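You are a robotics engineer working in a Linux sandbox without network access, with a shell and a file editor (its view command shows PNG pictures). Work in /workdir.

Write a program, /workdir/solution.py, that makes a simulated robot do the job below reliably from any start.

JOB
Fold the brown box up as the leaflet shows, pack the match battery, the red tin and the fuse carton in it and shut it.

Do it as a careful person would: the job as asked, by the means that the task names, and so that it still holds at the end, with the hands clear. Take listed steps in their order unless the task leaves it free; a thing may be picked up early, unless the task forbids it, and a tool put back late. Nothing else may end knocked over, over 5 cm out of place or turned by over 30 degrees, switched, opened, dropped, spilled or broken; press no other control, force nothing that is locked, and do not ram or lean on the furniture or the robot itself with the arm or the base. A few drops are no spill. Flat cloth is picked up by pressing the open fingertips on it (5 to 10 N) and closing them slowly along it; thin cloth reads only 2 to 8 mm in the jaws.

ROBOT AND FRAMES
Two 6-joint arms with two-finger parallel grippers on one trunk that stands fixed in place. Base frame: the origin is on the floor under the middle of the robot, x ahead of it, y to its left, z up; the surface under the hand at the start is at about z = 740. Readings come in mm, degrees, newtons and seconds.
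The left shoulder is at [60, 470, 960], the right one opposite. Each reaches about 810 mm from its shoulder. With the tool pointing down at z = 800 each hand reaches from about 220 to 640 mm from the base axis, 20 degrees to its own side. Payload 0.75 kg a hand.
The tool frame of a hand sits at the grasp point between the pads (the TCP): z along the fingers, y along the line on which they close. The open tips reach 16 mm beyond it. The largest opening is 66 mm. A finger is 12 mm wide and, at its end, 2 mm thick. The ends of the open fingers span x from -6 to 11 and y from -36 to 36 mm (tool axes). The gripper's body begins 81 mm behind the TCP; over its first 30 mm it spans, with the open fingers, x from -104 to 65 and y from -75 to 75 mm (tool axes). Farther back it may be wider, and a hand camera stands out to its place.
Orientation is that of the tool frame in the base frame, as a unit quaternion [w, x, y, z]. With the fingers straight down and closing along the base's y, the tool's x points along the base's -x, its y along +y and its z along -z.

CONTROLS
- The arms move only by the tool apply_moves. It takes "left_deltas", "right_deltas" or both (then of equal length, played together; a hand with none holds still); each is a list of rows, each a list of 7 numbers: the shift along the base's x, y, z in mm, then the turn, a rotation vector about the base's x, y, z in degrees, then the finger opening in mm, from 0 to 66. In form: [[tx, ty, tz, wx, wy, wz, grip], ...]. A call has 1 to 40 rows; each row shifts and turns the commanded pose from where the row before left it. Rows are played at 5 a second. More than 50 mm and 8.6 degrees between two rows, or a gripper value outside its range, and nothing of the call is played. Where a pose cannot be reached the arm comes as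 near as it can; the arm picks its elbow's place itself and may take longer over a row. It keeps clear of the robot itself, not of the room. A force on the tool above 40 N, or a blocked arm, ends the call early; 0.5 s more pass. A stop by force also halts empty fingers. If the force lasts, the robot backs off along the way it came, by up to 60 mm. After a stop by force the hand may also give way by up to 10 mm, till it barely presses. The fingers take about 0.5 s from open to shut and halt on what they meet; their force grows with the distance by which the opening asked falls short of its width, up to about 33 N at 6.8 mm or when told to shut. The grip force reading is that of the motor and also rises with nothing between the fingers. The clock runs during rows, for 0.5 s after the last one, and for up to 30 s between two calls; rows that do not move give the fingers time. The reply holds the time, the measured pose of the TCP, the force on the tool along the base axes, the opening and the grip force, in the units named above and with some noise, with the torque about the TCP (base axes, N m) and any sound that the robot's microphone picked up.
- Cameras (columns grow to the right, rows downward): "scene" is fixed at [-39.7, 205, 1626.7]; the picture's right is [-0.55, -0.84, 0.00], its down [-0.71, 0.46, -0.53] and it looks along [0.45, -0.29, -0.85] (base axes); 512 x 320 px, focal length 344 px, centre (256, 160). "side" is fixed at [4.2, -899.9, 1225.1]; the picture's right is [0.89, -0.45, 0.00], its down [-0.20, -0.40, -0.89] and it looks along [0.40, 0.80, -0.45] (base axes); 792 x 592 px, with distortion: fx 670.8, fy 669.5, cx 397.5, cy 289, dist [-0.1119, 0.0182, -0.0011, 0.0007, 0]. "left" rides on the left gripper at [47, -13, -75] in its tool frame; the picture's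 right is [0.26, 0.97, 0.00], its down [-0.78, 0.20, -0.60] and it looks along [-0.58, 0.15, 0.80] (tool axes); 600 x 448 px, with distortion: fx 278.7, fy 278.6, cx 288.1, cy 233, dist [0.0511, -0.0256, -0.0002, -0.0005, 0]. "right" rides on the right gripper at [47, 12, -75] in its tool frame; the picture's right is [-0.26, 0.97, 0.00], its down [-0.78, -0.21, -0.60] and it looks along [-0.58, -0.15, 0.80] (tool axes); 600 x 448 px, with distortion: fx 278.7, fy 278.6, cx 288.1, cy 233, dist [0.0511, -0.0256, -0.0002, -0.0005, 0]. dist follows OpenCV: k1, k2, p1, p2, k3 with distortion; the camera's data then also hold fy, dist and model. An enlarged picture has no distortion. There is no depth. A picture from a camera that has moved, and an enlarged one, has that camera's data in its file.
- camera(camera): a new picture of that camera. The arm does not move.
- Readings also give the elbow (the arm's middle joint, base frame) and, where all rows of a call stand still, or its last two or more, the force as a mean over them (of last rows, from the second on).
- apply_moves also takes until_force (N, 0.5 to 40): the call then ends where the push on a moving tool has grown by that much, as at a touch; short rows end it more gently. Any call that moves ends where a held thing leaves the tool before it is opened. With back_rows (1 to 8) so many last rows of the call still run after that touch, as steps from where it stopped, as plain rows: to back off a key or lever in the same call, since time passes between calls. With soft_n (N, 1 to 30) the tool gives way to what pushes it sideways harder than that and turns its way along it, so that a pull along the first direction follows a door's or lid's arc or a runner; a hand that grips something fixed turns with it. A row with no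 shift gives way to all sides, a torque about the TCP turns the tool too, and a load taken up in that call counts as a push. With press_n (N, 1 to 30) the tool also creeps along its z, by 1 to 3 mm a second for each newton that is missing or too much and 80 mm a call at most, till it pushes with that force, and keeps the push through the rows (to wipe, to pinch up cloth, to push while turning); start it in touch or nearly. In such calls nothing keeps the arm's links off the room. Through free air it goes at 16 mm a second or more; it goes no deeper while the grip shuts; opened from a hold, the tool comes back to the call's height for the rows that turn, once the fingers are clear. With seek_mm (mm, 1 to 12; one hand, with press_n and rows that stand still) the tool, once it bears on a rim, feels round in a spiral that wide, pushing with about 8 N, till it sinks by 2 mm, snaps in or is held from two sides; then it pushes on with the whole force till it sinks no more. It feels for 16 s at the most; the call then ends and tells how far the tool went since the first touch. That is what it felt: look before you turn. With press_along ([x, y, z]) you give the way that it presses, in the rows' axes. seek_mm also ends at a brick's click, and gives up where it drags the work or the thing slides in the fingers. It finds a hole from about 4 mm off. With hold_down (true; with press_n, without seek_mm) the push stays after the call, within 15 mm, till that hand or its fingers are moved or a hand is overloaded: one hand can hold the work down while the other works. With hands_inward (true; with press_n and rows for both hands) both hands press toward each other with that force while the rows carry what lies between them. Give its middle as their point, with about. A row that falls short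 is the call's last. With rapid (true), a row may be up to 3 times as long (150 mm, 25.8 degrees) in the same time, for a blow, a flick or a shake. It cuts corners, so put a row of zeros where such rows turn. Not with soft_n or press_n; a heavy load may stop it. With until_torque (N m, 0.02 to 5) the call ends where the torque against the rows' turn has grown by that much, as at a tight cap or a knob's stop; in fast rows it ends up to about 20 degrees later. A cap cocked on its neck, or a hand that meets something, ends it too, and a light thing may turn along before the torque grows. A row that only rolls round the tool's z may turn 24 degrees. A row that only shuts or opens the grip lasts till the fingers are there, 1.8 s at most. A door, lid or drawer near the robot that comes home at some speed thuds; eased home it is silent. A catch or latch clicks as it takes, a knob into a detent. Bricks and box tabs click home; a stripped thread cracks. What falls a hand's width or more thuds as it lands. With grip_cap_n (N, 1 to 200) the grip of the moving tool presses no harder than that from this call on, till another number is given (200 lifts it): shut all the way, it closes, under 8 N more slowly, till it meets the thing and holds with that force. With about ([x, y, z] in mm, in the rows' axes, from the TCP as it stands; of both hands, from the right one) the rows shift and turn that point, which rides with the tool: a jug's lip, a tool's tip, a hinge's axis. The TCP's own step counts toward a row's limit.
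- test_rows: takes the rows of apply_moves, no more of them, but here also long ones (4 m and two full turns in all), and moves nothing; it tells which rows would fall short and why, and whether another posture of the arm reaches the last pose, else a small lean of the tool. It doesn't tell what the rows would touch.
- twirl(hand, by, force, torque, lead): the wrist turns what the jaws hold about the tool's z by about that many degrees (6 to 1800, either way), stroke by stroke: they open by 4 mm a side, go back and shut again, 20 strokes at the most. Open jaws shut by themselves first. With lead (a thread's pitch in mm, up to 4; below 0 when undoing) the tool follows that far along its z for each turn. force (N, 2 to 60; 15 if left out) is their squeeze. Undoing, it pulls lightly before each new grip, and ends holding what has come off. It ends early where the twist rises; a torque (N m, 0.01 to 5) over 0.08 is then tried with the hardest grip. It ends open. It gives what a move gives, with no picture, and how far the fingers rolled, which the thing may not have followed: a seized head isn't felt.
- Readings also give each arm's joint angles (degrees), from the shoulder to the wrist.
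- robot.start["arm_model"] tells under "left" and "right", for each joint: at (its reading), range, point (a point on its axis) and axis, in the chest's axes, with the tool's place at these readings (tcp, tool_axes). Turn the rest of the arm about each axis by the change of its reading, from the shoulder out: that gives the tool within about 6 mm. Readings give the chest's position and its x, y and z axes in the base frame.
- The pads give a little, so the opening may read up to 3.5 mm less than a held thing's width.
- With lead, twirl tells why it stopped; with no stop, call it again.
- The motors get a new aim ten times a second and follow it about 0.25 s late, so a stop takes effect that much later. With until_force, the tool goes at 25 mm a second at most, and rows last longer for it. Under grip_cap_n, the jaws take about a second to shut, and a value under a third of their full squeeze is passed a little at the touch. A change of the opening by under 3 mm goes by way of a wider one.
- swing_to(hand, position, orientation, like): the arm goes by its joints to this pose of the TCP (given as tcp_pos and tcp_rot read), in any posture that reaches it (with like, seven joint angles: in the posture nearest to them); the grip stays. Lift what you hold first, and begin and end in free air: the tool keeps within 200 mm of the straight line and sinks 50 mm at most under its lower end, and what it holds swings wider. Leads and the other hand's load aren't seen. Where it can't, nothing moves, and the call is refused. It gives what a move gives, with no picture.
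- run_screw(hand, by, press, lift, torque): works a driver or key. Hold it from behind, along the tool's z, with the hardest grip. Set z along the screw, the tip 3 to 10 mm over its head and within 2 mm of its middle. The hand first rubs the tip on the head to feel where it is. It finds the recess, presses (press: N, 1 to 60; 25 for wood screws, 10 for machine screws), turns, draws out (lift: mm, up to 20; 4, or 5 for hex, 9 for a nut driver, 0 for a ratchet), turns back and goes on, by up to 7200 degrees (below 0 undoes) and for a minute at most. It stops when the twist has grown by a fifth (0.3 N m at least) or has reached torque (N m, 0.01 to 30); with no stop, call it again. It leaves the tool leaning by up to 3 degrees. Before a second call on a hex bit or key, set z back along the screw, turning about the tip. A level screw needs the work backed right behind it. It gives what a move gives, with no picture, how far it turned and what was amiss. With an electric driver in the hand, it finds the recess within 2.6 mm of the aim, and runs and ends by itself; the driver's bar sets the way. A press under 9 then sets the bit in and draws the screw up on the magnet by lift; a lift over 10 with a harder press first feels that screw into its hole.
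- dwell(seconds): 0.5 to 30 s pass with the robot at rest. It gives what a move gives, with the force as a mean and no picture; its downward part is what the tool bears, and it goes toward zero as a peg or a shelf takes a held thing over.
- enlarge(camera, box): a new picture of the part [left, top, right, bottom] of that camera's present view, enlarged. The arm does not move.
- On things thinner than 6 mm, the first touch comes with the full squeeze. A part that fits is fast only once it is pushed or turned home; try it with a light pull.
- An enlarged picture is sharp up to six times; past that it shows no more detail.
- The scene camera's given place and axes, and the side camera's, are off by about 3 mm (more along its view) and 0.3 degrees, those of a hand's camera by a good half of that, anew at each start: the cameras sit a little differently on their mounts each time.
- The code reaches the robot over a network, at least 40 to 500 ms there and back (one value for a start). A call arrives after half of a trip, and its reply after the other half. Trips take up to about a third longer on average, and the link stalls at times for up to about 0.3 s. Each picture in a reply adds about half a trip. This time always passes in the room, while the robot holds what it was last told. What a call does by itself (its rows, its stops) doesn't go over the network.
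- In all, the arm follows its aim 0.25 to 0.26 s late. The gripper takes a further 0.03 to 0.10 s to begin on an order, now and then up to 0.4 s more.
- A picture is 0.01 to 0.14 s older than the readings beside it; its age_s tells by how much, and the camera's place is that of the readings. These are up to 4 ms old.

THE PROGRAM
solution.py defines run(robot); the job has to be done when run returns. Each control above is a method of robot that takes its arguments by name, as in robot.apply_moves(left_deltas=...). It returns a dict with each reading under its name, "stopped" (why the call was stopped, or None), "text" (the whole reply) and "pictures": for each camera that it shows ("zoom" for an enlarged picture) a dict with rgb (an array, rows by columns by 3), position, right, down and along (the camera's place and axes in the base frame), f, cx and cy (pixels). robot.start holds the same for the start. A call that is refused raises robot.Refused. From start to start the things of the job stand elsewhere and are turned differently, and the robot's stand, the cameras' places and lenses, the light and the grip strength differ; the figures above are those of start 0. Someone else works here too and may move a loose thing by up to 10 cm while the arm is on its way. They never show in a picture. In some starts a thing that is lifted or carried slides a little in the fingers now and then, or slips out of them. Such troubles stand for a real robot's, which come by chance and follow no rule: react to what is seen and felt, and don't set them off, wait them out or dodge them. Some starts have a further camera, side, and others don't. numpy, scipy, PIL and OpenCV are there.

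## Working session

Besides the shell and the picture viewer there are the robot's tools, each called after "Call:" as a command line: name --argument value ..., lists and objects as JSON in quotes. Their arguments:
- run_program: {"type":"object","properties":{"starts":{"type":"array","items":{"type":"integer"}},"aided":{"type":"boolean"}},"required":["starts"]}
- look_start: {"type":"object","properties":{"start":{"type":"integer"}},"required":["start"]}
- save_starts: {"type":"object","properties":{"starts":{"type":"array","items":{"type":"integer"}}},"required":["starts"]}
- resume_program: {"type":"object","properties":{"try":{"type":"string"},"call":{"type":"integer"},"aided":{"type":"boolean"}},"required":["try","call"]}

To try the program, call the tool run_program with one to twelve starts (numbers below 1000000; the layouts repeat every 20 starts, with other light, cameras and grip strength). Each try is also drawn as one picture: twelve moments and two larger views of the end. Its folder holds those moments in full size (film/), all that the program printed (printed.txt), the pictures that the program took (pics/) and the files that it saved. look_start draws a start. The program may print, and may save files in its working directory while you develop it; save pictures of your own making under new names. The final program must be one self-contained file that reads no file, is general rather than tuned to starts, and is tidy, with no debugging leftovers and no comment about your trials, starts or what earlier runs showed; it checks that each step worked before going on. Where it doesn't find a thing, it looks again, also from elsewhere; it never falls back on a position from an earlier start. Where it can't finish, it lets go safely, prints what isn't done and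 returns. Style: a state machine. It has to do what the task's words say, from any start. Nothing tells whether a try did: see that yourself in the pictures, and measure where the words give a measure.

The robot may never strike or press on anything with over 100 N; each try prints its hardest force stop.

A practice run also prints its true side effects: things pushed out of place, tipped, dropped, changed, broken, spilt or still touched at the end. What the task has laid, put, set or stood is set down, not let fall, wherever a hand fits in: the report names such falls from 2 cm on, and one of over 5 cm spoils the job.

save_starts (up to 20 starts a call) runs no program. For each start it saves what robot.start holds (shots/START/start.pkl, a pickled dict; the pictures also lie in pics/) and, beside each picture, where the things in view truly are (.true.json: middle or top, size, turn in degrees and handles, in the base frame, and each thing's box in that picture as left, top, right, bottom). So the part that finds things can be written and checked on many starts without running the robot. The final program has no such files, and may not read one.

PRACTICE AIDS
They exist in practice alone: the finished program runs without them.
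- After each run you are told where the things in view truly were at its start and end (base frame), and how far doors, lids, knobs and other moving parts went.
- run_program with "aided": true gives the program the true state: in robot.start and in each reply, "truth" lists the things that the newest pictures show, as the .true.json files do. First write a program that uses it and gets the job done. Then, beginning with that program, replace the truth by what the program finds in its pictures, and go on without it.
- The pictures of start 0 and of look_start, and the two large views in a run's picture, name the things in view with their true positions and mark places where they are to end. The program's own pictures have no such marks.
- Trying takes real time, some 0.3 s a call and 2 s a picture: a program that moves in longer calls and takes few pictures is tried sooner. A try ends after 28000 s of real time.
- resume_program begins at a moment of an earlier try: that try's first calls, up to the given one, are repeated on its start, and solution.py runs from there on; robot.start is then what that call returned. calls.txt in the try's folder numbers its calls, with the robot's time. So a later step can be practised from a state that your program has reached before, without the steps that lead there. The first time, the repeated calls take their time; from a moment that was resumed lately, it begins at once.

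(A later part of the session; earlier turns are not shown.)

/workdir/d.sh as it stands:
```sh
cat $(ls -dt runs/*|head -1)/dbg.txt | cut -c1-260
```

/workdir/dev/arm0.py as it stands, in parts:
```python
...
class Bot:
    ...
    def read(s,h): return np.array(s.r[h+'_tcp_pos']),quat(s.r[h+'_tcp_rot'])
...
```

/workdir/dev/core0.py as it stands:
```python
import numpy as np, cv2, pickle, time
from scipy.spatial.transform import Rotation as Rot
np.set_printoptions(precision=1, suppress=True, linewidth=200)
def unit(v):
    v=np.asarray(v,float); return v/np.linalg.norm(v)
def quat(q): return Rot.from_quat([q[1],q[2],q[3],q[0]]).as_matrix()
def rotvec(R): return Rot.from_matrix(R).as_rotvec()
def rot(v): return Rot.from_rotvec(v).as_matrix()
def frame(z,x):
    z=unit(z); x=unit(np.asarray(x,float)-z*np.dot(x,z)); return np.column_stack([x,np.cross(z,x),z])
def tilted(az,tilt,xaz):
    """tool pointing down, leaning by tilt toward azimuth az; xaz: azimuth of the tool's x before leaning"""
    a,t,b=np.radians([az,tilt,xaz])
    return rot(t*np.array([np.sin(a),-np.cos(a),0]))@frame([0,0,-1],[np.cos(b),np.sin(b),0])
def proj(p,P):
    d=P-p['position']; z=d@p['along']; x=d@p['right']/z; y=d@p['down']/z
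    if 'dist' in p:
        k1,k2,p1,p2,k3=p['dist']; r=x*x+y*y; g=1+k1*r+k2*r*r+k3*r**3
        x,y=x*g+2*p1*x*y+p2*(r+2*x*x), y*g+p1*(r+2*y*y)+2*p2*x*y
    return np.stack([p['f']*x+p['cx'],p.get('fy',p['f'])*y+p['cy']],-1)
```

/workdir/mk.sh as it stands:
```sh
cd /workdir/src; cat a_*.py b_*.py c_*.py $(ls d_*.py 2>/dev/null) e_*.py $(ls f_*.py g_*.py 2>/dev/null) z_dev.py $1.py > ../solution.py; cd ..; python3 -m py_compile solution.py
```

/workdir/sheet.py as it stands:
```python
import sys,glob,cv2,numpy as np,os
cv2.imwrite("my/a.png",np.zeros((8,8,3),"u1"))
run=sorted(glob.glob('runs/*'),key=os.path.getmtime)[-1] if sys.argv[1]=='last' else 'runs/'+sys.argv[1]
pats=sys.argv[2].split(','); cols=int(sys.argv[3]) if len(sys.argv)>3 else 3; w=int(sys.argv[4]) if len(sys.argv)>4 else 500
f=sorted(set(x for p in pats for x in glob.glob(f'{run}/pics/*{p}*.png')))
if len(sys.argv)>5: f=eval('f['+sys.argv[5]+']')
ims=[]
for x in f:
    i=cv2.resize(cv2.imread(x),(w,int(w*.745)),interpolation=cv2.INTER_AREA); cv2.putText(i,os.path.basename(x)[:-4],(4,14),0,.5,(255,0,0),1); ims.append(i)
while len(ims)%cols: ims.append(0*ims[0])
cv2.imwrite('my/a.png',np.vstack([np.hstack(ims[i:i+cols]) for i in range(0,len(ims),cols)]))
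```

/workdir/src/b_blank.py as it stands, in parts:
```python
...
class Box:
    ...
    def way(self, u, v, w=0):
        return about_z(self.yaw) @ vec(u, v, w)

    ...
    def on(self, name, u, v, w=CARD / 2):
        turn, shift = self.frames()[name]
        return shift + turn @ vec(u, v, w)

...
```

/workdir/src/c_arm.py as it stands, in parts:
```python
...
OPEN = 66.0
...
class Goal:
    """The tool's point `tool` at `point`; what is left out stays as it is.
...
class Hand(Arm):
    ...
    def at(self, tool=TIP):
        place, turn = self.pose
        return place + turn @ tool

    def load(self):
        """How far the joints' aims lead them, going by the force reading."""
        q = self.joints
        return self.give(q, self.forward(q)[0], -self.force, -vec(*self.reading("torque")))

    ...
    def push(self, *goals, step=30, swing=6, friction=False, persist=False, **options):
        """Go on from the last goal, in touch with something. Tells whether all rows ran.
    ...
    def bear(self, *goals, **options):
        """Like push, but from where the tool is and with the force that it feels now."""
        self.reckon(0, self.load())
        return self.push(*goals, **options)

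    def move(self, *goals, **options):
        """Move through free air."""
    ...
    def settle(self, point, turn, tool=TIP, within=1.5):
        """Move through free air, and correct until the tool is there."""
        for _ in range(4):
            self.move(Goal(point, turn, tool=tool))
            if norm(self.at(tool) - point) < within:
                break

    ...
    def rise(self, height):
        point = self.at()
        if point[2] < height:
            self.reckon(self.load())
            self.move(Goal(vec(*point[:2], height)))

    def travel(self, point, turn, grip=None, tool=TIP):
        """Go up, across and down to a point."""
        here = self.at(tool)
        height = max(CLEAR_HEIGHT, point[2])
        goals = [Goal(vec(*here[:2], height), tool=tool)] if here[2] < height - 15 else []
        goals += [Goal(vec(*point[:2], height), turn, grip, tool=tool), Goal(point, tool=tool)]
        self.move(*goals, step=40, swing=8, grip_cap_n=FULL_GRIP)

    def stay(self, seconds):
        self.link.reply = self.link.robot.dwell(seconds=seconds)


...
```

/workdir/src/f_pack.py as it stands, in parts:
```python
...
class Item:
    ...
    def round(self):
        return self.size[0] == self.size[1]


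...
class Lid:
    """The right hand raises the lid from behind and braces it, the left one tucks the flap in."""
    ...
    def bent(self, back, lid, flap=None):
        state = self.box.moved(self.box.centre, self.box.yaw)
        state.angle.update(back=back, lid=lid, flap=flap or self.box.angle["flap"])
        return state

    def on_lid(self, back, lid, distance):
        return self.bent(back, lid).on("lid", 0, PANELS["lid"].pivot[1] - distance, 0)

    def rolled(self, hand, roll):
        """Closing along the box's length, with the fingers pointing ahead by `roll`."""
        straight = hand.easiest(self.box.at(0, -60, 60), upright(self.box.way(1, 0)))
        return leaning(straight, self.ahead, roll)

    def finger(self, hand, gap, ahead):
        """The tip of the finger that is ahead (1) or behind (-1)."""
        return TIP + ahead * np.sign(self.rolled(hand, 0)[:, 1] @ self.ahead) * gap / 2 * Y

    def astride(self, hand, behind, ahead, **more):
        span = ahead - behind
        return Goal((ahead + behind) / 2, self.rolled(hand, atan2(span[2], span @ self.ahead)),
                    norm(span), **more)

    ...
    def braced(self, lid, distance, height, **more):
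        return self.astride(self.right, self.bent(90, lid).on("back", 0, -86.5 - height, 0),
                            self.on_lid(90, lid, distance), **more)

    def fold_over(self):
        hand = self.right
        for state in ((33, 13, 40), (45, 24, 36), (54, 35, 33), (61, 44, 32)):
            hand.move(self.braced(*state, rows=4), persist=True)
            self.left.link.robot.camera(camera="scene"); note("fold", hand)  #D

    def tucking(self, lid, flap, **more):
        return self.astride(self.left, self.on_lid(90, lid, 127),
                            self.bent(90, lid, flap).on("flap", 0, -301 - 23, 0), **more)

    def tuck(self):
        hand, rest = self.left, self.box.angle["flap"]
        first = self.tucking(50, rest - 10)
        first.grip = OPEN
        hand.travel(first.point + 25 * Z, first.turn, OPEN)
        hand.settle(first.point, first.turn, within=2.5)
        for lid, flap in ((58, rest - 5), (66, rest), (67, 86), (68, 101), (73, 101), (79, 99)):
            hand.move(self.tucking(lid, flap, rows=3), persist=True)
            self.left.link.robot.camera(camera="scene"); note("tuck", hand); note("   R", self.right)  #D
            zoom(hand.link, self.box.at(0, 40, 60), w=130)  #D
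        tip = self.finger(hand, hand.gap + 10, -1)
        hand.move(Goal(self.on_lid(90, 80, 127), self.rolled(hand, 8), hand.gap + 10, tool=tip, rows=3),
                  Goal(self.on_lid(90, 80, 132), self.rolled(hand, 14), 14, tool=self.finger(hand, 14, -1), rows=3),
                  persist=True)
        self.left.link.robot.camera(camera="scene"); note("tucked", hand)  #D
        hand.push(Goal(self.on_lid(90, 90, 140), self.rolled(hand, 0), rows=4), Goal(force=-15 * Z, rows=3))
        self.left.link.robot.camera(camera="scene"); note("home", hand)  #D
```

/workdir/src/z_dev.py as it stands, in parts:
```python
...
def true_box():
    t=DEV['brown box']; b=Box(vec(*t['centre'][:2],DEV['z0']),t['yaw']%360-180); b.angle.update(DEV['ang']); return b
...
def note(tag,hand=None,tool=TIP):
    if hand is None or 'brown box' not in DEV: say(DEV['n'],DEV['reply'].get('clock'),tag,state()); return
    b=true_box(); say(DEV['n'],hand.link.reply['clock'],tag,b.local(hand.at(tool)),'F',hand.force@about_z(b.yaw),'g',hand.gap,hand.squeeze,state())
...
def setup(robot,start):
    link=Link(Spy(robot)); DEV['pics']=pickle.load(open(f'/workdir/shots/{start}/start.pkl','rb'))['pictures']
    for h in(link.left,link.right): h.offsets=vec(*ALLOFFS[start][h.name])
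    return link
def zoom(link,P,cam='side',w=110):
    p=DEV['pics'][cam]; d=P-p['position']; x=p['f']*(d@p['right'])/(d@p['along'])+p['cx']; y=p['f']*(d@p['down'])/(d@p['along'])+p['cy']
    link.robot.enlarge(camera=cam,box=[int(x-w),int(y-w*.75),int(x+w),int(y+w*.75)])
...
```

Call:
resume_program --try "061_start15" --call 440 --aided true

```text
start 15: the program ran to its end; ended at 833 s after 39 calls; force stops 1, the hardest at 45 N; side effects: spares box lid is still touched; picture: runs/063_start15/film.png
truly, at the start (base frame, mm): brown box middle [316.0, -6.0, 741.0], turned 174.0 degrees; match battery middle [346.0, 224.0, 749.0], turned -81.0 degrees; brown box inside top [316.0, -8.0, 743.0], turned 174.0 degrees; red tin middle [516.0, 372.0, 751.0], turned 127.0 degrees; fuse carton middle [517.0, 255.0, 750.0], turned 170.0 degrees; brown box right side middle [189.0, 7.0, 741.0], turned to 0.0 degrees (shut 90.0, open 0.0); brown box front wall middle [327.0, 106.0, 741.0], turned to -0.0 degrees (shut 90.0, open 0.0); brown box back wall middle [304.0, -118.0, 741.0], turned to -0.0 degrees (shut 90.0, open 0.0); brown box wall top middle [330.0, 134.0, 741.0], turned to -0.0 degrees (shut 90.0, open 0.0); brown box right front ear middle [201.0, 119.0, 741.0], turned to -0.0 degrees (shut 90.0, open 0.0); brown box right back ear middle [178.0, -104.0, 741.0], turned to 0.0 degrees (shut 90.0, open 0.0); brown box left side middle [442.0, -19.0, 741.0], turned to 0.0 degrees (shut 90.0, open 0.0); brown box inner wall middle [333.0, 163.0, 741.0], turned to -0.0 degrees (shut 90.0, open 0.0); brown box left front ear middle [453.0, 93.0, 741.0], turned to -0.0 degrees (shut 90.0, open 0.0); brown box left back ear middle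 [431.0, -130.0, 741.0], turned to 0.0 degrees (shut 90.0, open 0.0); brown box lid middle [294.0, -224.0, 741.0], turned to 0.0 degrees (shut 90.0, open 0.0)
truly, at the end (base frame, mm): brown box middle [373.0, 38.0, 741.0], turned -179.0 degrees; match battery middle [374.0, -2.0, 752.0], turned -89.0 degrees; red tin middle [335.0, 61.0, 754.0], turned 1.0 degrees; fuse carton middle [407.0, 56.0, 753.0], turned -179.0 degrees; brown box back wall middle [374.0, -48.0, 767.0], turned to 90.5 degrees (shut 90.0, open 0.0); brown box lid middle [373.0, 19.0, 840.0], turned to 54.1 degrees (shut 90.0, open 0.0); brown box right back ear middle [301.0, -46.0, 767.0], turned to 90.0 degrees (shut 90.0, open 0.0); brown box left back ear middle [448.0, -44.0, 768.0], turned to 90.0 degrees (shut 90.0, open 0.0); brown box wall top middle [371.0, 122.0, 793.0], turned to 75.6 degrees (shut 90.0, open 0.0); brown box lid flap middle [372.0, 104.0, 878.0], turned to 60.8 degrees (shut 90.0, open 0.0); brown box right lid wing middle [275.0, 31.0, 826.0], turned to 87.6 degrees (shut 90.0, open 0.0); brown box left lid wing middle [470.0, 35.0, 826.0], turned to 88.7 degrees (shut 90.0, open 0.0); brown box front wall middle [371.0, 125.0, 767.0], turned to 89.6 degrees (shut 90.0, open 0.0); brown box inner wall middle [371.0, 118.0, 769.0], turned to 103.4 degrees (shut 90.0, open 0.0); brown box right side middle [271.0, 36.0, 767.0], turned to 89.7 degrees (shut 90.0, open 0.0); brown box left side middle [475.0, 40.0, 767.0], turned to 88.5 degrees (shut 90.0, open 0.0)
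truly, parts that move: brown box right side turns from 90 (shut) to 0 (open) degrees: 0 at the start, 0 to 89.8 on the way, 89.7 at the end; brown box front wall turns from 90 (shut) to 0 (open) degrees: -0 at the start, -0 to 89.6 on the way, 89.6 at the end; brown box back wall turns from 90 (shut) to 0 (open) degrees: -0 at the start, -0 to 90.6 on the way, 90.5 at the end; brown box wall top turns from 90 (shut) to 0 (open) degrees: -0 at the start, -0 to 75.7 on the way, 75.6 at the end; brown box right front ear turns from 90 (shut) to 0 (open) degrees: -0 at the start, -0 to -0 on the way, -0 at the end; brown box right back ear turns from 90 (shut) to 0 (open) degrees: 0 at the start, 0 to 90.2 on the way, 90 at the end; brown box left side turns from 90 (shut) to 0 (open) degrees: 0 at the start, 0 to 88.7 on the way, 88.5 at the end; brown box inner wall turns from 90 (shut) to 0 (open) degrees: -0 at the start, -0 to 103.4 on the way, 103.4 at the end
```

```bash
cd /workdir && sh d.sh; python3 sheet.py last zoom 3 500 -3:
```

```text
4 789.5 held [-102.1   45.3   43.7] F [-3.   2.6  1.6] g 1.7 32.7 back:0 lid:-0 flap:70 fw:89 nw:88 top:76 fs:89 ns:90 | 365 32 -1
7 795.8 pinched in [-4.2 -2.5 16.9] out [-0.6 16.9] phi 0 F [ 2. -4.  3.] g 1.6 32.7 flap 89.5  365 31 -1
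8 799.2 lifted [  -0.3 -165.2  202.2] F [ -6.5 -10.5  -5.1] g 1.6 33.5 back:26 lid:46 flap:51 fw:89 nw:88 top:76 fs:89 ns:89 | 368 30 -1 tilt 2
10 803.5 let go [  -2.1 -294.2  168.6] F [-0.2  0.1 -4.3] g 35.8 0.1 back:5 lid:15 flap:61 fw:89 nw:88 top:76 fs:88 ns:89 | 367 29 -1 tilt 1
11 None rest back:5 lid:15 flap:61 fw:89 nw:88 top:76 fs:88 ns:89 | 367 29 -1 tilt 1
13 807.4 behind [   2.3 -329.2   34.4] F [-2.8 -0.1  3.5] g 0.1 26.0 back:5 lid:15 flap:61 fw:89 nw:88 top:76 fs:88 ns:89 | 367 30 -2 tilt 1
15 812.1 raise [   0.6 -147.9  155.1] F [-5.  -4.8  2.8] g 0.1 25.3 back:26 lid:57 flap:61 fw:89 nw:88 top:76 fs:88 ns:89 | 367 30 -1 tilt 1
17 815.1 raise [  -3.3 -146.    27.9] F [-3.  -3.3  4.5] g 0.1 25.9 back:18 lid:48 flap:61 fw:89 nw:88 top:76 fs:88 ns:89 | 367 31 -1
19 816.9 raise [   0.1 -138.5   31.5] F [-1.4 -3.2 -6.5] g 0.1 25.4 back:25 lid:43 flap:61 fw:89 nw:88 top:76 fs:88 ns:90 | 368 32 -1
21 819.0 raise [  -4.6 -124.5   50.3] F [-0.3 -5.2 -5.9] g 0.1 25.9 back:46 lid:40 flap:61 fw:89 nw:88 top:76 fs:88 ns:89 | 370 35 0
23 820.8 raise [  -5.1 -106.4   60.2] F [ 1.  -3.2 -4.4] g 0.1 25.9 back:66 lid:39 flap:61 fw:89 nw:88 top:76 fs:88 ns:89 | 370 35 0
25 822.8 raise [ -5.5 -84.5  63.6] F [-2.8 -5.4  3.7] g 0.1 26.1 back:85 lid:39 flap:61 fw:89 nw:88 top:76 fs:88 ns:89 | 370 35 0
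28 824.6 fold [ -7.  -82.1  65.9] F [ -7.1 -12.3  17.1] g 22.2 0.1 back:91 lid:32 flap:61 fw:89 nw:88 top:76 fs:88 ns:89 | 370 35 0
30 826.2 fold [ -5.  -78.4  68.3] F [ -6.5 -11.8  21.2] g 35.1 0.0 back:90 lid:31 flap:61 fw:89 nw:88 top:76 fs:88 ns:90 | 371 36 1
   >> stopped in row 4 (right hand): the force on the tool passed its limit at 45 N (the readings are from after the stop); the commanded pose is now the measured one
32 827.9 fold [ -2.6 -74.8  75.3] F [0.8 0.9 1.3] g 46.8 0.1 back:89 lid:32 flap:61 fw:89 nw:88 top:76 fs:88 ns:90 | 373 38 1
34 829.5 fold [ -7.5 -74.7  54.2] F [ 0.9 -1.  -0.1] g 58.1 1.4 back:90 lid:55 flap:61 fw:89 nw:88 top:76 fs:88 ns:90 | 373 38 1
38 832.5 released [ -7.3 -74.5  54.6] F [ 0.1 -2.8 -1.1] g 57.8 0.0 back:90 lid:54 flap:61 fw:89 nw:88 top:76 fs:88 ns:90 | 373 38 1
```

```bash
cd /workdir && python3 - <<'E'
s=open('src/f_pack.py').read()
a=s.index('    def fold_over(')
s=s[:a]+'''    def fold_over(self):
        hand = self.right
        tip, flatter = hand.at(), self.rolled(hand, 44)
        hand.move(Goal(tip, flatter), Goal(tip, flatter, 32, tool=self.finger(hand, 32, 1), rows=3))
        self.left.link.robot.camera(camera="scene"); note("open", hand)  #D
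        for state in ((45, 22, 34), (54, 35, 33), (61, 44, 32)):
            hand.move(self.braced(*state, rows=4), persist=True)
            self.left.link.robot.camera(camera="scene"); note("fold", hand)  #D

    def tucking(self, lid, flap):
        return self.astride(self.left, self.on_lid(90, lid, 143),
                            self.bent(90, lid, flap).on("flap", 0, -301 - 23, 0), rows=3)

    def pressing(self, lid, gap, **more):
        return Goal(self.on_lid(90, lid, 143), self.rolled(self.left, 0), gap,
                    tool=self.finger(self.left, gap, -1), **more)

    def tuck(self):
        hand, rest = self.left, self.box.angle["flap"]
        first = self.pressing(46, OPEN)
        hand.travel(first.point + 15 * Z, first.turn, OPEN, first.tool)
        hand.settle(first.point, first.turn, first.tool, within=2.5)
        for goal in (self.pressing(56, OPEN, rows=3), self.pressing(66, OPEN, rows=3), self.tucking(66, rest - 12),
                     self.tucking(67, 82), self.tucking(68, 103), self.tucking(73, 102), self.tucking(79, 100),
                     self.pressing(80, 36, rows=5), self.pressing(90, 36, rows=4)):
            hand.move(goal, persist=True)
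            self.left.link.robot.camera(camera="scene"); note("tuck", hand); note("   R", self.right)  #D
            zoom(hand.link, self.box.at(0, 40, 60), w=130)  #D
        hand.push(Goal(force=-15 * Z, rows=3))
        self.left.link.robot.camera(camera="scene"); note("home", hand)  #D
'''
open('src/f_pack.py','w').write(s)
E
cat > src/t8.py <<'E'
SHOW=['back','lid','flap','far wing','near wing','top','far side','near side']
def run(robot):
    link=setup(robot,15); L,R=link.left,link.right; L.offsets[1]+=.33
    look=lambda: link.robot.camera(camera='scene')
    look(); lid=Lid(link,true_box()); lid.tuck()
    L.bear(Goal(L.at()+5*Z,rows=2)); L.rise(900); look(); note('L off')
    R.bear(Goal(R.at()+5*Z-8*Y,rows=2)); R.move(Goal(R.at()+50*Z-60*Y)); look(); note('R off')
    zoom(link,true_box().at(0,0,30),w=130); R.stay(5); look(); note('end')
E
sh mk.sh t8
```

```text
(no output)
```

Call:
resume_program --try "063_start15" --call 479 --aided true

```text
start 15: the program ran to its end; ended at 868 s after 42 calls; force stops 2, the hardest at 49 N; side effects: spares box flap is still touched; picture: runs/064_start15/film.png
truly, at the start (base frame, mm): brown box middle [316.0, -6.0, 741.0], turned 174.0 degrees; match battery middle [346.0, 224.0, 749.0], turned -81.0 degrees; brown box inside top [316.0, -8.0, 743.0], turned 174.0 degrees; red tin middle [516.0, 372.0, 751.0], turned 127.0 degrees; fuse carton middle [517.0, 255.0, 750.0], turned 170.0 degrees; brown box right side middle [189.0, 7.0, 741.0], turned to 0.0 degrees (shut 90.0, open 0.0); brown box front wall middle [327.0, 106.0, 741.0], turned to -0.0 degrees (shut 90.0, open 0.0); brown box back wall middle [304.0, -118.0, 741.0], turned to -0.0 degrees (shut 90.0, open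 0.0); brown box wall top middle [330.0, 134.0, 741.0], turned to -0.0 degrees (shut 90.0, open 0.0); brown box right front ear middle [201.0, 119.0, 741.0], turned to -0.0 degrees (shut 90.0, open 0.0); brown box right back ear middle [178.0, -104.0, 741.0], turned to 0.0 degrees (shut 90.0, open 0.0); brown box left side middle [442.0, -19.0, 741.0], turned to 0.0 degrees (shut 90.0, open 0.0); brown box inner wall middle [333.0, 163.0, 741.0], turned to -0.0 degrees (shut 90.0, open 0.0); brown box left front ear middle [453.0, 93.0, 741.0], turned to -0.0 degrees (shut 90.0, open 0.0); brown box left back ear middle [431.0, -130.0, 741.0], turned to 0.0 degrees (shut 90.0, open 0.0); brown box lid middle [294.0, -224.0, 741.0], turned to 0.0 degrees (shut 90.0, open 0.0)
truly, at the end (base frame, mm): brown box middle [373.0, 37.0, 741.0], turned -179.0 degrees; match battery middle [374.0, -3.0, 752.0], turned -89.0 degrees; red tin middle [335.0, 61.0, 754.0], turned 1.0 degrees; fuse carton middle [407.0, 56.0, 753.0], turned -179.0 degrees; brown box lid flap middle [373.0, 64.0, 905.0], turned to 71.0 degrees (shut 90.0, open 0.0); brown box lid middle [374.0, -10.0, 852.0], turned to 56.5 degrees (shut 90.0, open 0.0); brown box back wall middle [375.0, -57.0, 766.0], turned to 74.6 degrees (shut 90.0, open 0.0); brown box wall top middle [372.0, 120.0, 793.0], turned to 83.6 degrees (shut 90.0, open 0.0); brown box right back ear middle [301.0, -48.0, 767.0], turned to 88.6 degrees (shut 90.0, open 0.0); brown box left back ear middle [448.0, -46.0, 768.0], turned to 88.4 degrees (shut 90.0, open 0.0); brown box inner wall middle [372.0, 117.0, 768.0], turned to 95.6 degrees (shut 90.0, open 0.0); brown box left lid wing middle [471.0, 9.0, 842.0], turned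 to 88.7 degrees (shut 90.0, open 0.0); brown box front wall middle [372.0, 124.0, 767.0], turned to 89.5 degrees (shut 90.0, open 0.0); brown box right lid wing middle [276.0, 6.0, 842.0], turned to 87.8 degrees (shut 90.0, open 0.0); brown box left side middle [475.0, 39.0, 767.0], turned to 88.8 degrees (shut 90.0, open 0.0); brown box right side middle [271.0, 35.0, 767.0], turned to 89.6 degrees (shut 90.0, open 0.0)
truly, parts that move: brown box right side turns from 90 (shut) to 0 (open) degrees: 0 at the start, 0 to 89.8 on the way, 89.6 at the end; brown box front wall turns from 90 (shut) to 0 (open) degrees: -0 at the start, -0 to 90.5 on the way, 89.5 at the end; brown box back wall turns from 90 (shut) to 0 (open) degrees: -0 at the start, -0 to 90.6 on the way, 74.6 at the end; brown box wall top turns from 90 (shut) to 0 (open) degrees: -0 at the start, -0 to 83.6 on the way, 83.6 at the end; brown box right front ear turns from 90 (shut) to 0 (open) degrees: -0 at the start, -0 to -0 on the way, -0 at the end; brown box right back ear turns from 90 (shut) to 0 (open) degrees: 0 at the start, 0 to 90.2 on the way, 88.6 at the end; brown box left side turns from 90 (shut) to 0 (open) degrees: 0 at the start, 0 to 88.8 on the way, 88.8 at the end; brown box inner wall turns from 90 (shut) to 0 (open) degrees: -0 at the start, -0 to 103.4 on the way, 95.6 at the end
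```

```bash
cd /workdir && sh d.sh; python3 sheet.py last zoom 5 380 -10:
```

```text
6 841.7 tuck [  1.   60.6 137.4] F [ 6.2 -8.  -0.4] g 65.8 0.2 back:90 lid:53 flap:61 fw:89 nw:88 top:76 fs:88 ns:90 | 373 40 1
6 841.7    R [ -8.1 -74.7  55.8] F [ 1.1  0.4 -0.2] g 57.7 0.0 back:90 lid:53 flap:61 fw:89 nw:88 top:76 fs:88 ns:90 | 373 40 1
9 843.3 tuck [  0.4  74.3 116.2] F [ 3.3 -4.5  2.2] g 65.7 0.5 back:90 lid:64 flap:61 fw:89 nw:88 top:76 fs:88 ns:90 | 373 40 1
9 843.3    R [ -8.1 -74.6  55.9] F [ 0.5 -0.8 -0.6] g 57.7 0.0 back:90 lid:64 flap:61 fw:89 nw:88 top:76 fs:88 ns:90 | 373 40 1
12 844.9 tuck [  1.3  61.1 117. ] F [-4.7  5.7  1.8] g 40.3 0.1 back:90 lid:63 flap:61 fw:89 nw:88 top:76 fs:88 ns:90 | 373 41 1
12 844.9    R [ -8.  -75.5  56.1] F [ 0.4 -0.4 -0.4] g 57.7 0.1 back:90 lid:63 flap:61 fw:89 nw:88 top:76 fs:88 ns:90 | 373 41 1
15 846.7 tuck [  0.9  61.1 100.8] F [ 5.6 -4.6 -1. ] g 35.1 0.6 back:88 lid:72 flap:76 fw:89 nw:88 top:76 fs:88 ns:90 | 373 41 1
15 846.7    R [ -8.  -75.4  56.2] F [ 0.1 -0.7 -1. ] g 57.7 0.0 back:88 lid:72 flap:76 fw:89 nw:88 top:76 fs:88 ns:90 | 373 41 1
18 848.3 tuck [  1.3  59.9 100.7] F [ 5.8 -2.8 -0.8] g 30.2 0.6 back:86 lid:74 flap:87 fw:89 nw:88 top:76 fs:88 ns:90 | 372 37 1
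18 848.3    R [ -6.8 -71.3  56.3] F [-0.3 -0.2 -1.1] g 57.8 0.4 back:86 lid:74 flap:87 fw:89 nw:88 top:76 fs:88 ns:90 | 372 37 1
21 849.9 tuck [ 1.7 63.  90.1] F [0.8 0.4 2.9] g 29.9 0.6 back:86 lid:78 flap:89 fw:89 nw:88 top:76 fs:88 ns:90 | 372 36 1
21 849.9    R [ -6.8 -70.3  56.3] F [-0.2 -0.3 -1.3] g 57.8 0.1 back:86 lid:78 flap:89 fw:89 nw:88 top:76 fs:88 ns:90 | 372 36 1
24 851.5 tuck [ 2.3 64.3 82.8] F [-2.3  6.6 17.1] g 30.5 2.0 back:86 lid:79 flap:90 fw:89 nw:88 top:76 fs:88 ns:90 | 373 36 1
24 851.5    R [ -7.3 -70.6  56.2] F [ 0.1 -1.1 -0.8] g 57.7 0.6 back:86 lid:79 flap:90 fw:89 nw:88 top:76 fs:88 ns:90 | 373 36 1
27 854.2 tuck [-1.  64.6 89.6] F [-6.1  6.3 20.9] g 35.8 0.0 back:86 lid:79 flap:89 fw:89 nw:88 top:76 fs:88 ns:90 | 373 36 1
27 854.2    R [ -7.1 -70.8  56.2] F [ 0.3 -1.3  0.8] g 57.6 0.4 back:86 lid:79 flap:89 fw:89 nw:88 top:76 fs:88 ns:90 | 373 36 1
   >> stopped in row 3 (left hand): the force on the tool passed its limit at 49 N (the readings are from after the stop); the commanded pose is now the measured one
30 855.7 tuck [-1.2 64.8 89.3] F [-2.7  2.   1.6] g 38.0 0.5 back:86 lid:79 flap:89 fw:89 nw:88 top:84 fs:89 ns:90 | 374 36 1
30 855.7    R [ -7.  -71.6  56.5] F [ 0.4 -0.   0.1] g 57.6 0.7 back:86 lid:79 flap:89 fw:89 nw:88 top:84 fs:89 ns:90 | 374 36 1
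33 857.3 home [-0.6 64.6 88.9] F [ 2.3  0.1 10.5] g 36.1 0.6 back:86 lid:79 flap:89 fw:89 nw:88 top:84 fs:89 ns:90 | 373 36 1
36 None L off back:84 lid:65 flap:71 fw:89 nw:88 top:84 fs:89 ns:90 | 373 37 1
39 None R off back:76 lid:57 flap:71 fw:89 nw:88 top:84 fs:89 ns:90 | 373 37 1
42 None end back:75 lid:57 flap:71 fw:89 nw:88 top:84 fs:89 ns:90 | 373 37 1
```

View /workdir/my/a.png

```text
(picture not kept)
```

```bash
cd /workdir && python3 - <<'E'
s=open('src/f_pack.py').read()
s=s.replace('''    def tucking(self, lid, flap):
        return self.astride(self.left, self.on_lid(90, lid, 143),
                            self.bent(90, lid, flap).on("flap", 0, -301 - 23, 0), rows=3)
''','''    def tucking(self, lid, flap, farther=0):
        """`farther` makes up for the box giving way."""
        return self.astride(self.left, self.on_lid(90, lid, 143 - farther),
                            self.bent(90, lid, flap).on("flap", 0, -301 - 23, farther), rows=3)
''')
s=s.replace("self.tucking(67, 82), self.tucking(68, 103), self.tucking(73, 102), self.tucking(79, 100),","self.tucking(65, 82), self.tucking(65, 103, 5), self.tucking(66, 103, 12), self.tucking(78, 103, 12), self.tucking(80, 100, 3),")
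open('src/f_pack.py','w').write(s)
E
sh mk.sh t8
```

```text
(no output)
```

Call:
resume_program --try "063_start15" --call 479 --aided true

```text
start 15: the program ran to its end; ended at 870 s after 45 calls; force stops 0; side effects: none; picture: runs/065_start15/film.png
truly, at the start (base frame, mm): brown box middle [316.0, -6.0, 741.0], turned 174.0 degrees; match battery middle [346.0, 224.0, 749.0], turned -81.0 degrees; brown box inside top [316.0, -8.0, 743.0], turned 174.0 degrees; red tin middle [516.0, 372.0, 751.0], turned 127.0 degrees; fuse carton middle [517.0, 255.0, 750.0], turned 170.0 degrees; brown box right side middle [189.0, 7.0, 741.0], turned to 0.0 degrees (shut 90.0, open 0.0); brown box front wall middle [327.0, 106.0, 741.0], turned to -0.0 degrees (shut 90.0, open 0.0); brown box back wall middle [304.0, -118.0, 741.0], turned to -0.0 degrees (shut 90.0, open 0.0); brown box wall top middle [330.0, 134.0, 741.0], turned to -0.0 degrees (shut 90.0, open 0.0); brown box right front ear middle [201.0, 119.0, 741.0], turned to -0.0 degrees (shut 90.0, open 0.0); brown box right back ear middle [178.0, -104.0, 741.0], turned to 0.0 degrees (shut 90.0, open 0.0); brown box left side middle [442.0, -19.0, 741.0], turned to 0.0 degrees (shut 90.0, open 0.0); brown box inner wall middle [333.0, 163.0, 741.0], turned to -0.0 degrees (shut 90.0, open 0.0); brown box left front ear middle [453.0, 93.0, 741.0], turned to -0.0 degrees (shut 90.0, open 0.0); brown box left back ear middle [431.0, -130.0, 741.0], turned to 0.0 degrees (shut 90.0, open 0.0); brown box lid middle [294.0, -224.0, 741.0], turned to 0.0 degrees (shut 90.0, open 0.0)
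truly, at the end (base frame, mm): brown box middle [370.0, 36.0, 741.0], turned -178.0 degrees; match battery middle [372.0, -3.0, 752.0], turned -88.0 degrees; red tin middle [332.0, 60.0, 754.0], turned 1.0 degrees; fuse carton middle [404.0, 56.0, 753.0], turned -178.0 degrees; brown box back wall middle [373.0, -51.0, 767.0], turned to 87.4 degrees (shut 90.0, open 0.0); brown box wall top middle [367.0, 120.0, 793.0], turned to 75.6 degrees (shut 90.0, open 0.0); brown box right back ear middle [300.0, -50.0, 767.0], turned to 89.4 degrees (shut 90.0, open 0.0); brown box left back ear middle [446.0, -45.0, 767.0], turned to 89.4 degrees (shut 90.0, open 0.0); brown box lid flap middle [367.0, 111.0, 773.0], turned to 87.7 degrees (shut 90.0, open 0.0); brown box inner wall middle [367.0, 116.0, 769.0], turned to 103.4 degrees (shut 90.0, open 0.0); brown box lid middle [370.0, 29.0, 793.0], turned to 91.9 degrees (shut 90.0, open 0.0); brown box front wall middle [367.0, 123.0, 767.0], turned to 89.6 degrees (shut 90.0, open 0.0); brown box left lid wing middle [467.0, 36.0, 774.0], turned to 88.7 degrees (shut 90.0, open 0.0); brown box left side middle [471.0, 40.0, 767.0], turned to 89.6 degrees (shut 90.0, open 0.0); brown box right lid wing middle [272.0, 29.0, 774.0], turned to 87.9 degrees (shut 90.0, open 0.0); brown box right side middle [268.0, 33.0, 767.0], turned to 89.6 degrees (shut 90.0, open 0.0)
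truly, parts that move: brown box right side turns from 90 (shut) to 0 (open) degrees: 0 at the start, 0 to 89.7 on the way, 89.6 at the end; brown box front wall turns from 90 (shut) to 0 (open) degrees: -0 at the start, -0 to 89.6 on the way, 89.6 at the end; brown box back wall turns from 90 (shut) to 0 (open) degrees: -0 at the start, -0 to 90.5 on the way, 87.4 at the end; brown box wall top turns from 90 (shut) to 0 (open) degrees: -0 at the start, -0 to 75.6 on the way, 75.6 at the end; brown box right front ear turns from 90 (shut) to 0 (open) degrees: -0 at the start, -0 to -0 on the way, -0 at the end; brown box right back ear turns from 90 (shut) to 0 (open) degrees: 0 at the start, 0 to 90 on the way, 89.4 at the end; brown box left side turns from 90 (shut) to 0 (open) degrees: 0 at the start, 0 to 89.6 on the way, 89.6 at the end; brown box inner wall turns from 90 (shut) to 0 (open) degrees: -0 at the start, -0 to 103.4 on the way, 103.4 at the end
```

```bash
cd /workdir && sh d.sh | grep -v "   R"; python3 sheet.py last zoom 4 380 -8:
```

```text
6 841.7 tuck [  1.   60.6 137.4] F [ 6.2 -8.  -0.4] g 65.8 0.2 back:90 lid:53 flap:61 fw:89 nw:88 top:76 fs:88 ns:90 | 373 40 1
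9 843.3 tuck [  0.3  74.5 116.2] F [ 3.6 -5.   1.9] g 65.8 0.7 back:90 lid:64 flap:61 fw:89 nw:88 top:76 fs:88 ns:90 | 373 40 1
12 844.9 tuck [  0.5  57.7 117.4] F [-4.9  6.5  1.9] g 40.4 0.2 back:90 lid:63 flap:65 fw:89 nw:88 top:76 fs:88 ns:90 | 373 43 1
15 846.5 tuck [  0.3  56.3 106.1] F [ 5.7 -4.8 -0.6] g 35.2 0.7 back:85 lid:73 flap:77 fw:89 nw:88 top:76 fs:88 ns:90 | 373 43 1
18 848.1 tuck [  1.2  54.6 105.4] F [ 6.  -3.1 -0.5] g 29.4 0.9 back:85 lid:72 flap:98 fw:89 nw:88 top:76 fs:88 ns:90 | 373 36 1
21 849.7 tuck [  2.1  48.4 103.4] F [-5.9  7.5  2.5] g 27.9 1.3 back:85 lid:71 flap:115 fw:89 nw:88 top:76 fs:88 ns:90 | 373 36 1
24 851.3 tuck [ 2.1 55.2 75.3] F [1.9 1.4 4.5] g 28.0 3.0 back:86 lid:81 flap:118 fw:89 nw:88 top:76 fs:88 ns:90 | 371 35 2
27 853.0 tuck [ 0.7 61.2 68.4] F [ 0.7 -0.5  2.6] g 30.0 1.9 back:88 lid:82 flap:106 fw:89 nw:88 top:76 fs:88 ns:90 | 370 35 2
30 855.6 tuck [ 0.3 69.5 77.4] F [-5.2  4.2  1.6] g 36.3 0.9 back:87 lid:83 flap:92 fw:89 nw:88 top:76 fs:88 ns:90 | 370 35 2
33 857.4 tuck [ 3.6 77.4 53.3] F [ 0.4 -2.   4. ] g 36.3 0.6 back:90 lid:90 flap:90 fw:89 nw:88 top:76 fs:89 ns:90 | 370 36 2
36 859.0 home [ 4.2 80.5 48.5] F [-0.5 -0.3  5.2] g 36.4 0.5 back:90 lid:92 flap:88 fw:89 nw:88 top:76 fs:90 ns:90 | 370 36 2
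39 None L off back:87 lid:92 flap:88 fw:89 nw:88 top:76 fs:90 ns:90 | 370 36 2
42 None R off back:87 lid:92 flap:88 fw:89 nw:88 top:76 fs:90 ns:90 | 370 36 2
45 None end back:87 lid:92 flap:88 fw:89 nw:88 top:76 fs:90 ns:90 | 370 36 2
```

View /workdir/my/a.png

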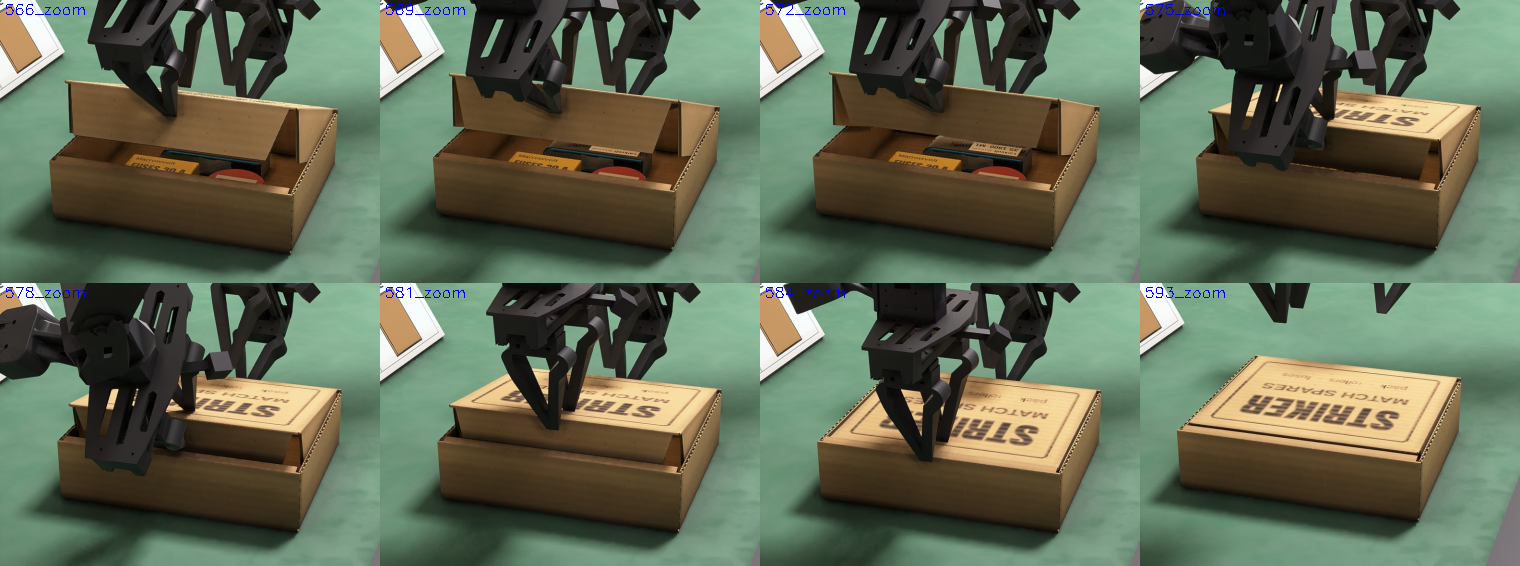

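```bash
cd /workdir && cp -r src src_lid_ok && cat my/cal.py; echo -----; cat my/cal2.py; ls runs/004_start15 | head; python3 - <<'E'
import json,glob,pickle
for k in range(20):
    S=pickle.load(open(f'/workdir/shots/{k}/start.pkl','rb'))
    z=set()
    for f in glob.glob(f'/workdir/shots/{k}/pics/*.true.json'):
        d=json.load(open(f)); d=d if isinstance(d,list) else d['things']
        z|={t['foot_top_z'][0] for t in d if t['name'] in('brown box','red tin')}
    print(k,z,S['left_tcp_pos'],S['right_tcp_pos'],S['chest position'],S['pictures']['scene']['position'].round(),round(S['pictures']['scene']['f']),round(S['pictures']['left']['f']))
print(S['pictures']['left'].keys())
E
```

```text
import sys
exec(open('dev/core0.py').read());exec(open('dev/model0.py').read())
from scipy.optimize import least_squares
from scipy.ndimage import map_coordinates
def samples():
    P=[];N=[]
    polys=[np.array(v[3],'f4') for v in PANELS.values()]
    for poly in polys:
        for a,b in zip(poly,np.roll(poly,-1,0)):
            L=np.linalg.norm(b-a); t=(b-a)/L; n=np.array([t[1],-t[0]])
            for s in np.arange(2.5,L-2,5):
                p=a+t*s
                if any(cv2.pointPolygonTest(q,tuple(map(float,p+k*n)),False)>=0 for q in polys for k in(1,4,7)): continue
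                P.append([*p,0]);N.append([*n,0])
    return np.array(P),np.array(N)
P0,N0=samples()
def moved(p,x):
    R=rot(x[3:]); q=dict(p); q['position']=p['position']+x[:3]
    for k in('right','down','along'): q[k]=R@p[k]
    return q
def fit(p,c,Rb):
    f=cv2.GaussianBlur(p['rgb'].astype('f4'),(0,0),.7); ch=(f[...,0]-f[...,1])/(f[...,0]+f[...,1]+20); br=f[...,0]
    P=P0@Rb.T+c;N=N0@Rb.T
    P=P+np.outer(np.where(np.einsum('ij,ij->i',p['position']-P,N)>0,-1.5,1.5),[0,0,1])
    Tn=np.cross([0,0,1],N)
    x=np.zeros(6);H,W=ch.shape
    for rad in(45,35,25,15,10,6,4,3,3):
        q=moved(p,x); a=proj(q,P); t=proj(q,P+Tn)-a; n=np.stack([t[:,1],-t[:,0]],1); n/=np.linalg.norm(n,axis=1)[:,None]
        n*=np.sign(np.sum(n*(proj(q,P+N)-a),1))[:,None]
        d=P-q['position']; ok=(d@q['along']>.55*np.linalg.norm(d,axis=1))&(a[:,0]>3)&(a[:,0]<W-4)&(a[:,1]>3)&(a[:,1]<H-4)
        s=np.arange(-rad-6,rad+6.1,.5); g=a[:,None]+n[:,None]*s[None,:,None]
        C=map_coordinates(ch,[g[...,1],g[...,0]],order=1,cval=0); B=map_coordinates(br,[g[...,1],g[...,0]],order=1,cval=0)
        k=np.arange(12,len(s)-12)
        sc=(C[:,k-2]-C[:,k+2])*(C[:,k+6]<-.04)*(C[:,k-10]>.03)*(B[:,k-10]>110)
        j=sc.argmax(1); ok&=sc.max(1)>.04; tg=a+n*s[k][j][:,None]
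        if ok.sum()<30: return None
        def res(x): return np.r_[np.sum((proj(moved(p,x),P[ok])-tg[ok])*n[ok],1),x[:3]/20,x[3:]/.1]
        o=least_squares(res,x,loss='cauchy',f_scale=max(.5,rad/6),x_scale=[1,1,1,.005,.005,.005]); x=o.x
    cov=np.linalg.inv(o.jac.T@o.jac)
    return x,ok.sum(),np.median(abs(o.fun)),np.sqrt(np.diag(cov))
if __name__=='__main__':
  for run in sys.argv[1:]:
    L=pickle.load(open(f'runs/{run}/log.pkl','rb')); T={t['name']:t for t in L['start']['truth']}
    a=np.array(T['brown box front wall']['centre'])-T['brown box lid']['centre']
    c=np.array(T['brown box']['centre'])+[0,0,.4]; Rb=rot([0,0,np.arctan2(a[1],a[0])-np.pi/2]); out=[]
    for l in L['log']:
        h=l['cam']; p=l['reply']['pictures'][h]; r=fit(p,c,Rb)
        if r is None: print('none'); continue
        x,n,e,sd=r; tp=np.array(l['reading'][h+'_tcp_pos']); Rt=quat(l['reading'][h+'_tcp_rot'])
        dt=p['position']+x[:3]+rot(x[3:])@(tp-p['position'])-tp
        print(h[0],n,'%.2f'%e,'sd%.1f'%sd[:3].max(),'dtcp',dt,'drot',np.degrees(x[3:]),'tool',np.degrees(Rt.T@x[3:]),np.round(l['reading'][h+'_joint angles']).astype(int))
        out.append(dict(h=h,x=x,dt=dt,e=e,sd=sd,reading=l['reading'],cmd=l['cmd'],cam={k:v for k,v in p.items() if k!='rgb'}))
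    pickle.dump((L['start']['arm_model'],out),open(f'my/cal_{run}.pkl','wb'))
-----
import sys
exec(open('dev/core0.py').read());exec(open('dev/model0.py').read())
from scipy.optimize import least_squares
J=[0,1,3,4,5,6]
def fk(m,q):
    R=np.eye(3);t=np.zeros(3);ax=[];pt=[]
    for j,a in zip(J,q):
        A=unit(m['axis'][j]);P=np.array(m['point'][j])+[0,0,960]
        ax.append(R@A);pt.append(R@P+t)
        r=rot(A*np.radians(a-m['at'][j])); t=t+R@(P-r@P); R=R@r
    return R@(np.array(m['tcp'])+[0,0,960])+t,R@np.array(m['tool_axes']).T,np.array(ax),np.array(pt)
for run in ('004_start18','004_start15'):
  M,D=pickle.load(open(f'my/cal_{run}.pkl','rb'))
  for h in('right','left'):
    d=[x for x in D if x['h']==h and x['sd'][:3].max()<5.5 and x['e']<.2]
    rows=[];ys=[];ws=[]
    for x in d:
        q=np.array(x['reading'][h+'_joint angles'])[J]; p,R,ax,pt=fk(M[h],q)
        x['fk']=np.r_[p-x['reading'][h+'_tcp_pos'],np.degrees(rotvec(R@quat(x['reading'][h+'_tcp_rot']).T))]
        Jm=np.vstack([np.cross(ax,p-pt).T*np.pi/180,ax.T])
        masses=[(.8,(pt[1]+pt[2])/2,1),(.75,(pt[2]+pt[4])/2,2),(.9,p-R[:,2]*125-R[:,0]*10,5)]
        tau=np.array([sum(m*9.81*np.dot(np.cross((c-pt[j])/1000,[0,0,-1]),ax[j]) for m,c,k in masses if j<=k) for j in range(6)])
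        x['J']=Jm;x['tau']=tau
        x['y']=np.r_[x['dt'],np.degrees(x['x'][3:])]
    print(run,h,len(d),'fk err',np.abs([x['fk'] for x in d]).max(0))
    for name,f in(('off',lambda x:x['J']),('off+grav',lambda x:np.hstack([x['J'],x['J']*x['tau']])[:,[0,1,2,3,4,5,7,8,9,10]]),('off+grav+base',lambda x:np.hstack([x['J'],(x['J']*x['tau'])[:,1:5],np.eye(6)[:,:3]]))):
        w=np.array([1,1,1,3,3,3.])
        A=np.vstack([f(x)*w[:,None] for x in d]);y=np.concatenate([x['y']*w for x in d])
        s=np.linalg.lstsq(np.vstack([A,.3*np.eye(A.shape[1])]),np.r_[y,np.zeros(A.shape[1])],rcond=None)[0]
        r=((y-A@s).reshape(-1,6)/w)
        with np.printoptions(precision=2): print('  ',name,s,'rms',r.std(0))
    print('   cmd-meas',np.mean([x['cmd'][0]-x['reading'][h+'_tcp_pos'] for x in d],0),np.std([x['cmd'][0]-x['reading'][h+'_tcp_pos'] for x in d],0))
calls.txt
film.png
log.pkl
printed.txt
solution.py
0 {740.0} [396.9, 127.8, 966.6] [332.3, -118.1, 1008.5] [0.2, -0.1, 960.0] [ -40.  205. 1627.] 344 279
1 {740.0} [319.6, 150.9, 1015.8] [327.2, -130.1, 991.0] [0.2, -0.0, 960.0] [ 292.  681. 1385.] 362 279
2 {740.0} [275.8, 87.0, 1074.3] [324.9, -137.9, 1061.9] [-0.2, -0.0, 959.8] [ 300.  640. 1378.] 389 279
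3 {740.0} [403.2, 362.4, 987.6] [350.6, -34.8, 966.6] [0.1, -0.2, 959.8] [-303. -855. 1530.] 440 279
4 {740.0} [270.4, 102.0, 1056.7] [323.5, -141.3, 1064.3] [0.0, 0.1, 960.1] [  86. -807. 1456.] 435 279
5 {740.0} [278.9, 74.7, 1072.6] [364.6, -203.6, 1035.0] [0.0, -0.0, 960.2] [ 129. -817. 1513.] 335 279
6 {740.0} [322.6, 143.5, 993.8] [321.0, -146.5, 1018.9] [0.0, 0.1, 960.2] [  -0.  278. 1603.] 349 279
7 {740.0} [329.8, 126.2, 985.8] [310.6, -167.9, 1056.8] [-0.1, 0.0, 960.1] [ -29.  260. 1626.] 369 279
8 {740.0} [342.0, 85.9, 1023.3] [376.0, -180.4, 998.6] [-0.0, -0.1, 960.1] [ -428. -1296.  1815.] 440 279
9 {740.0} [274.3, 91.7, 1075.1] [305.1, -178.2, 1075.4] [-0.2, -0.0, 960.0] [ 206.  805. 1640.] 440 279
10 {740.0} [359.2, 324.9, 1023.7] [350.1, -38.7, 1024.4] [-0.1, 0.2, 959.9] [-392. -739. 1696.] 440 279
11 {740.0} [313.4, 163.1, 1063.3] [276.2, -84.7, 1056.7] [-0.1, 0.1, 959.9] [-245. -974. 1661.] 440 279
12 {740.0} [333.7, 115.0, 987.9] [265.9, -113.4, 1064.6] [-0.0, -0.1, 959.8] [  120. -1125.  1589.] 440 279
13 {740.0} [288.0, -0.7, 1041.2] [426.3, -343.0, 1023.1] [0.2, 0.0, 960.0] [ 306. -883. 1514.] 296 279
14 {740.0} [361.5, 209.4, 1036.5] [284.1, -48.9, 1059.2] [-0.1, 0.2, 960.1] [ 586. -526. 1656.] 296 279
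15 {740.0} [330.1, 301.8, 1033.5] [287.7, 4.7, 943.4] [0.1, -0.1, 960.1] [ 775.  315. 1634.] 338 279
16 {740.0} [283.9, 50.7, 1046.9] [357.2, -215.5, 1039.4] [-0.0, -0.1, 960.0] [ 380.  470. 1563.] 401 279
17 {740.0} [284.6, 47.1, 1063.9] [370.9, -278.4, 1025.9] [-0.1, -0.1, 960.1] [ 136.  575. 1931.] 440 279
18 {740.0} [365.3, 341.6, 1058.5] [351.4, -26.1, 996.2] [0.0, -0.1, 959.8] [  -87. -1004.  1520.] 440 279
19 {740.0} [343.9, 75.8, 1005.1] [391.9, -210.1, 979.9] [0.0, -0.1, 959.9] [ 719. -813. 1478.] 376 279
dict_keys(['position', 'right', 'down', 'along', 'f', 'cx', 'cy', 'fy', 'dist', 'model', 'age_s', 'rgb'])
```

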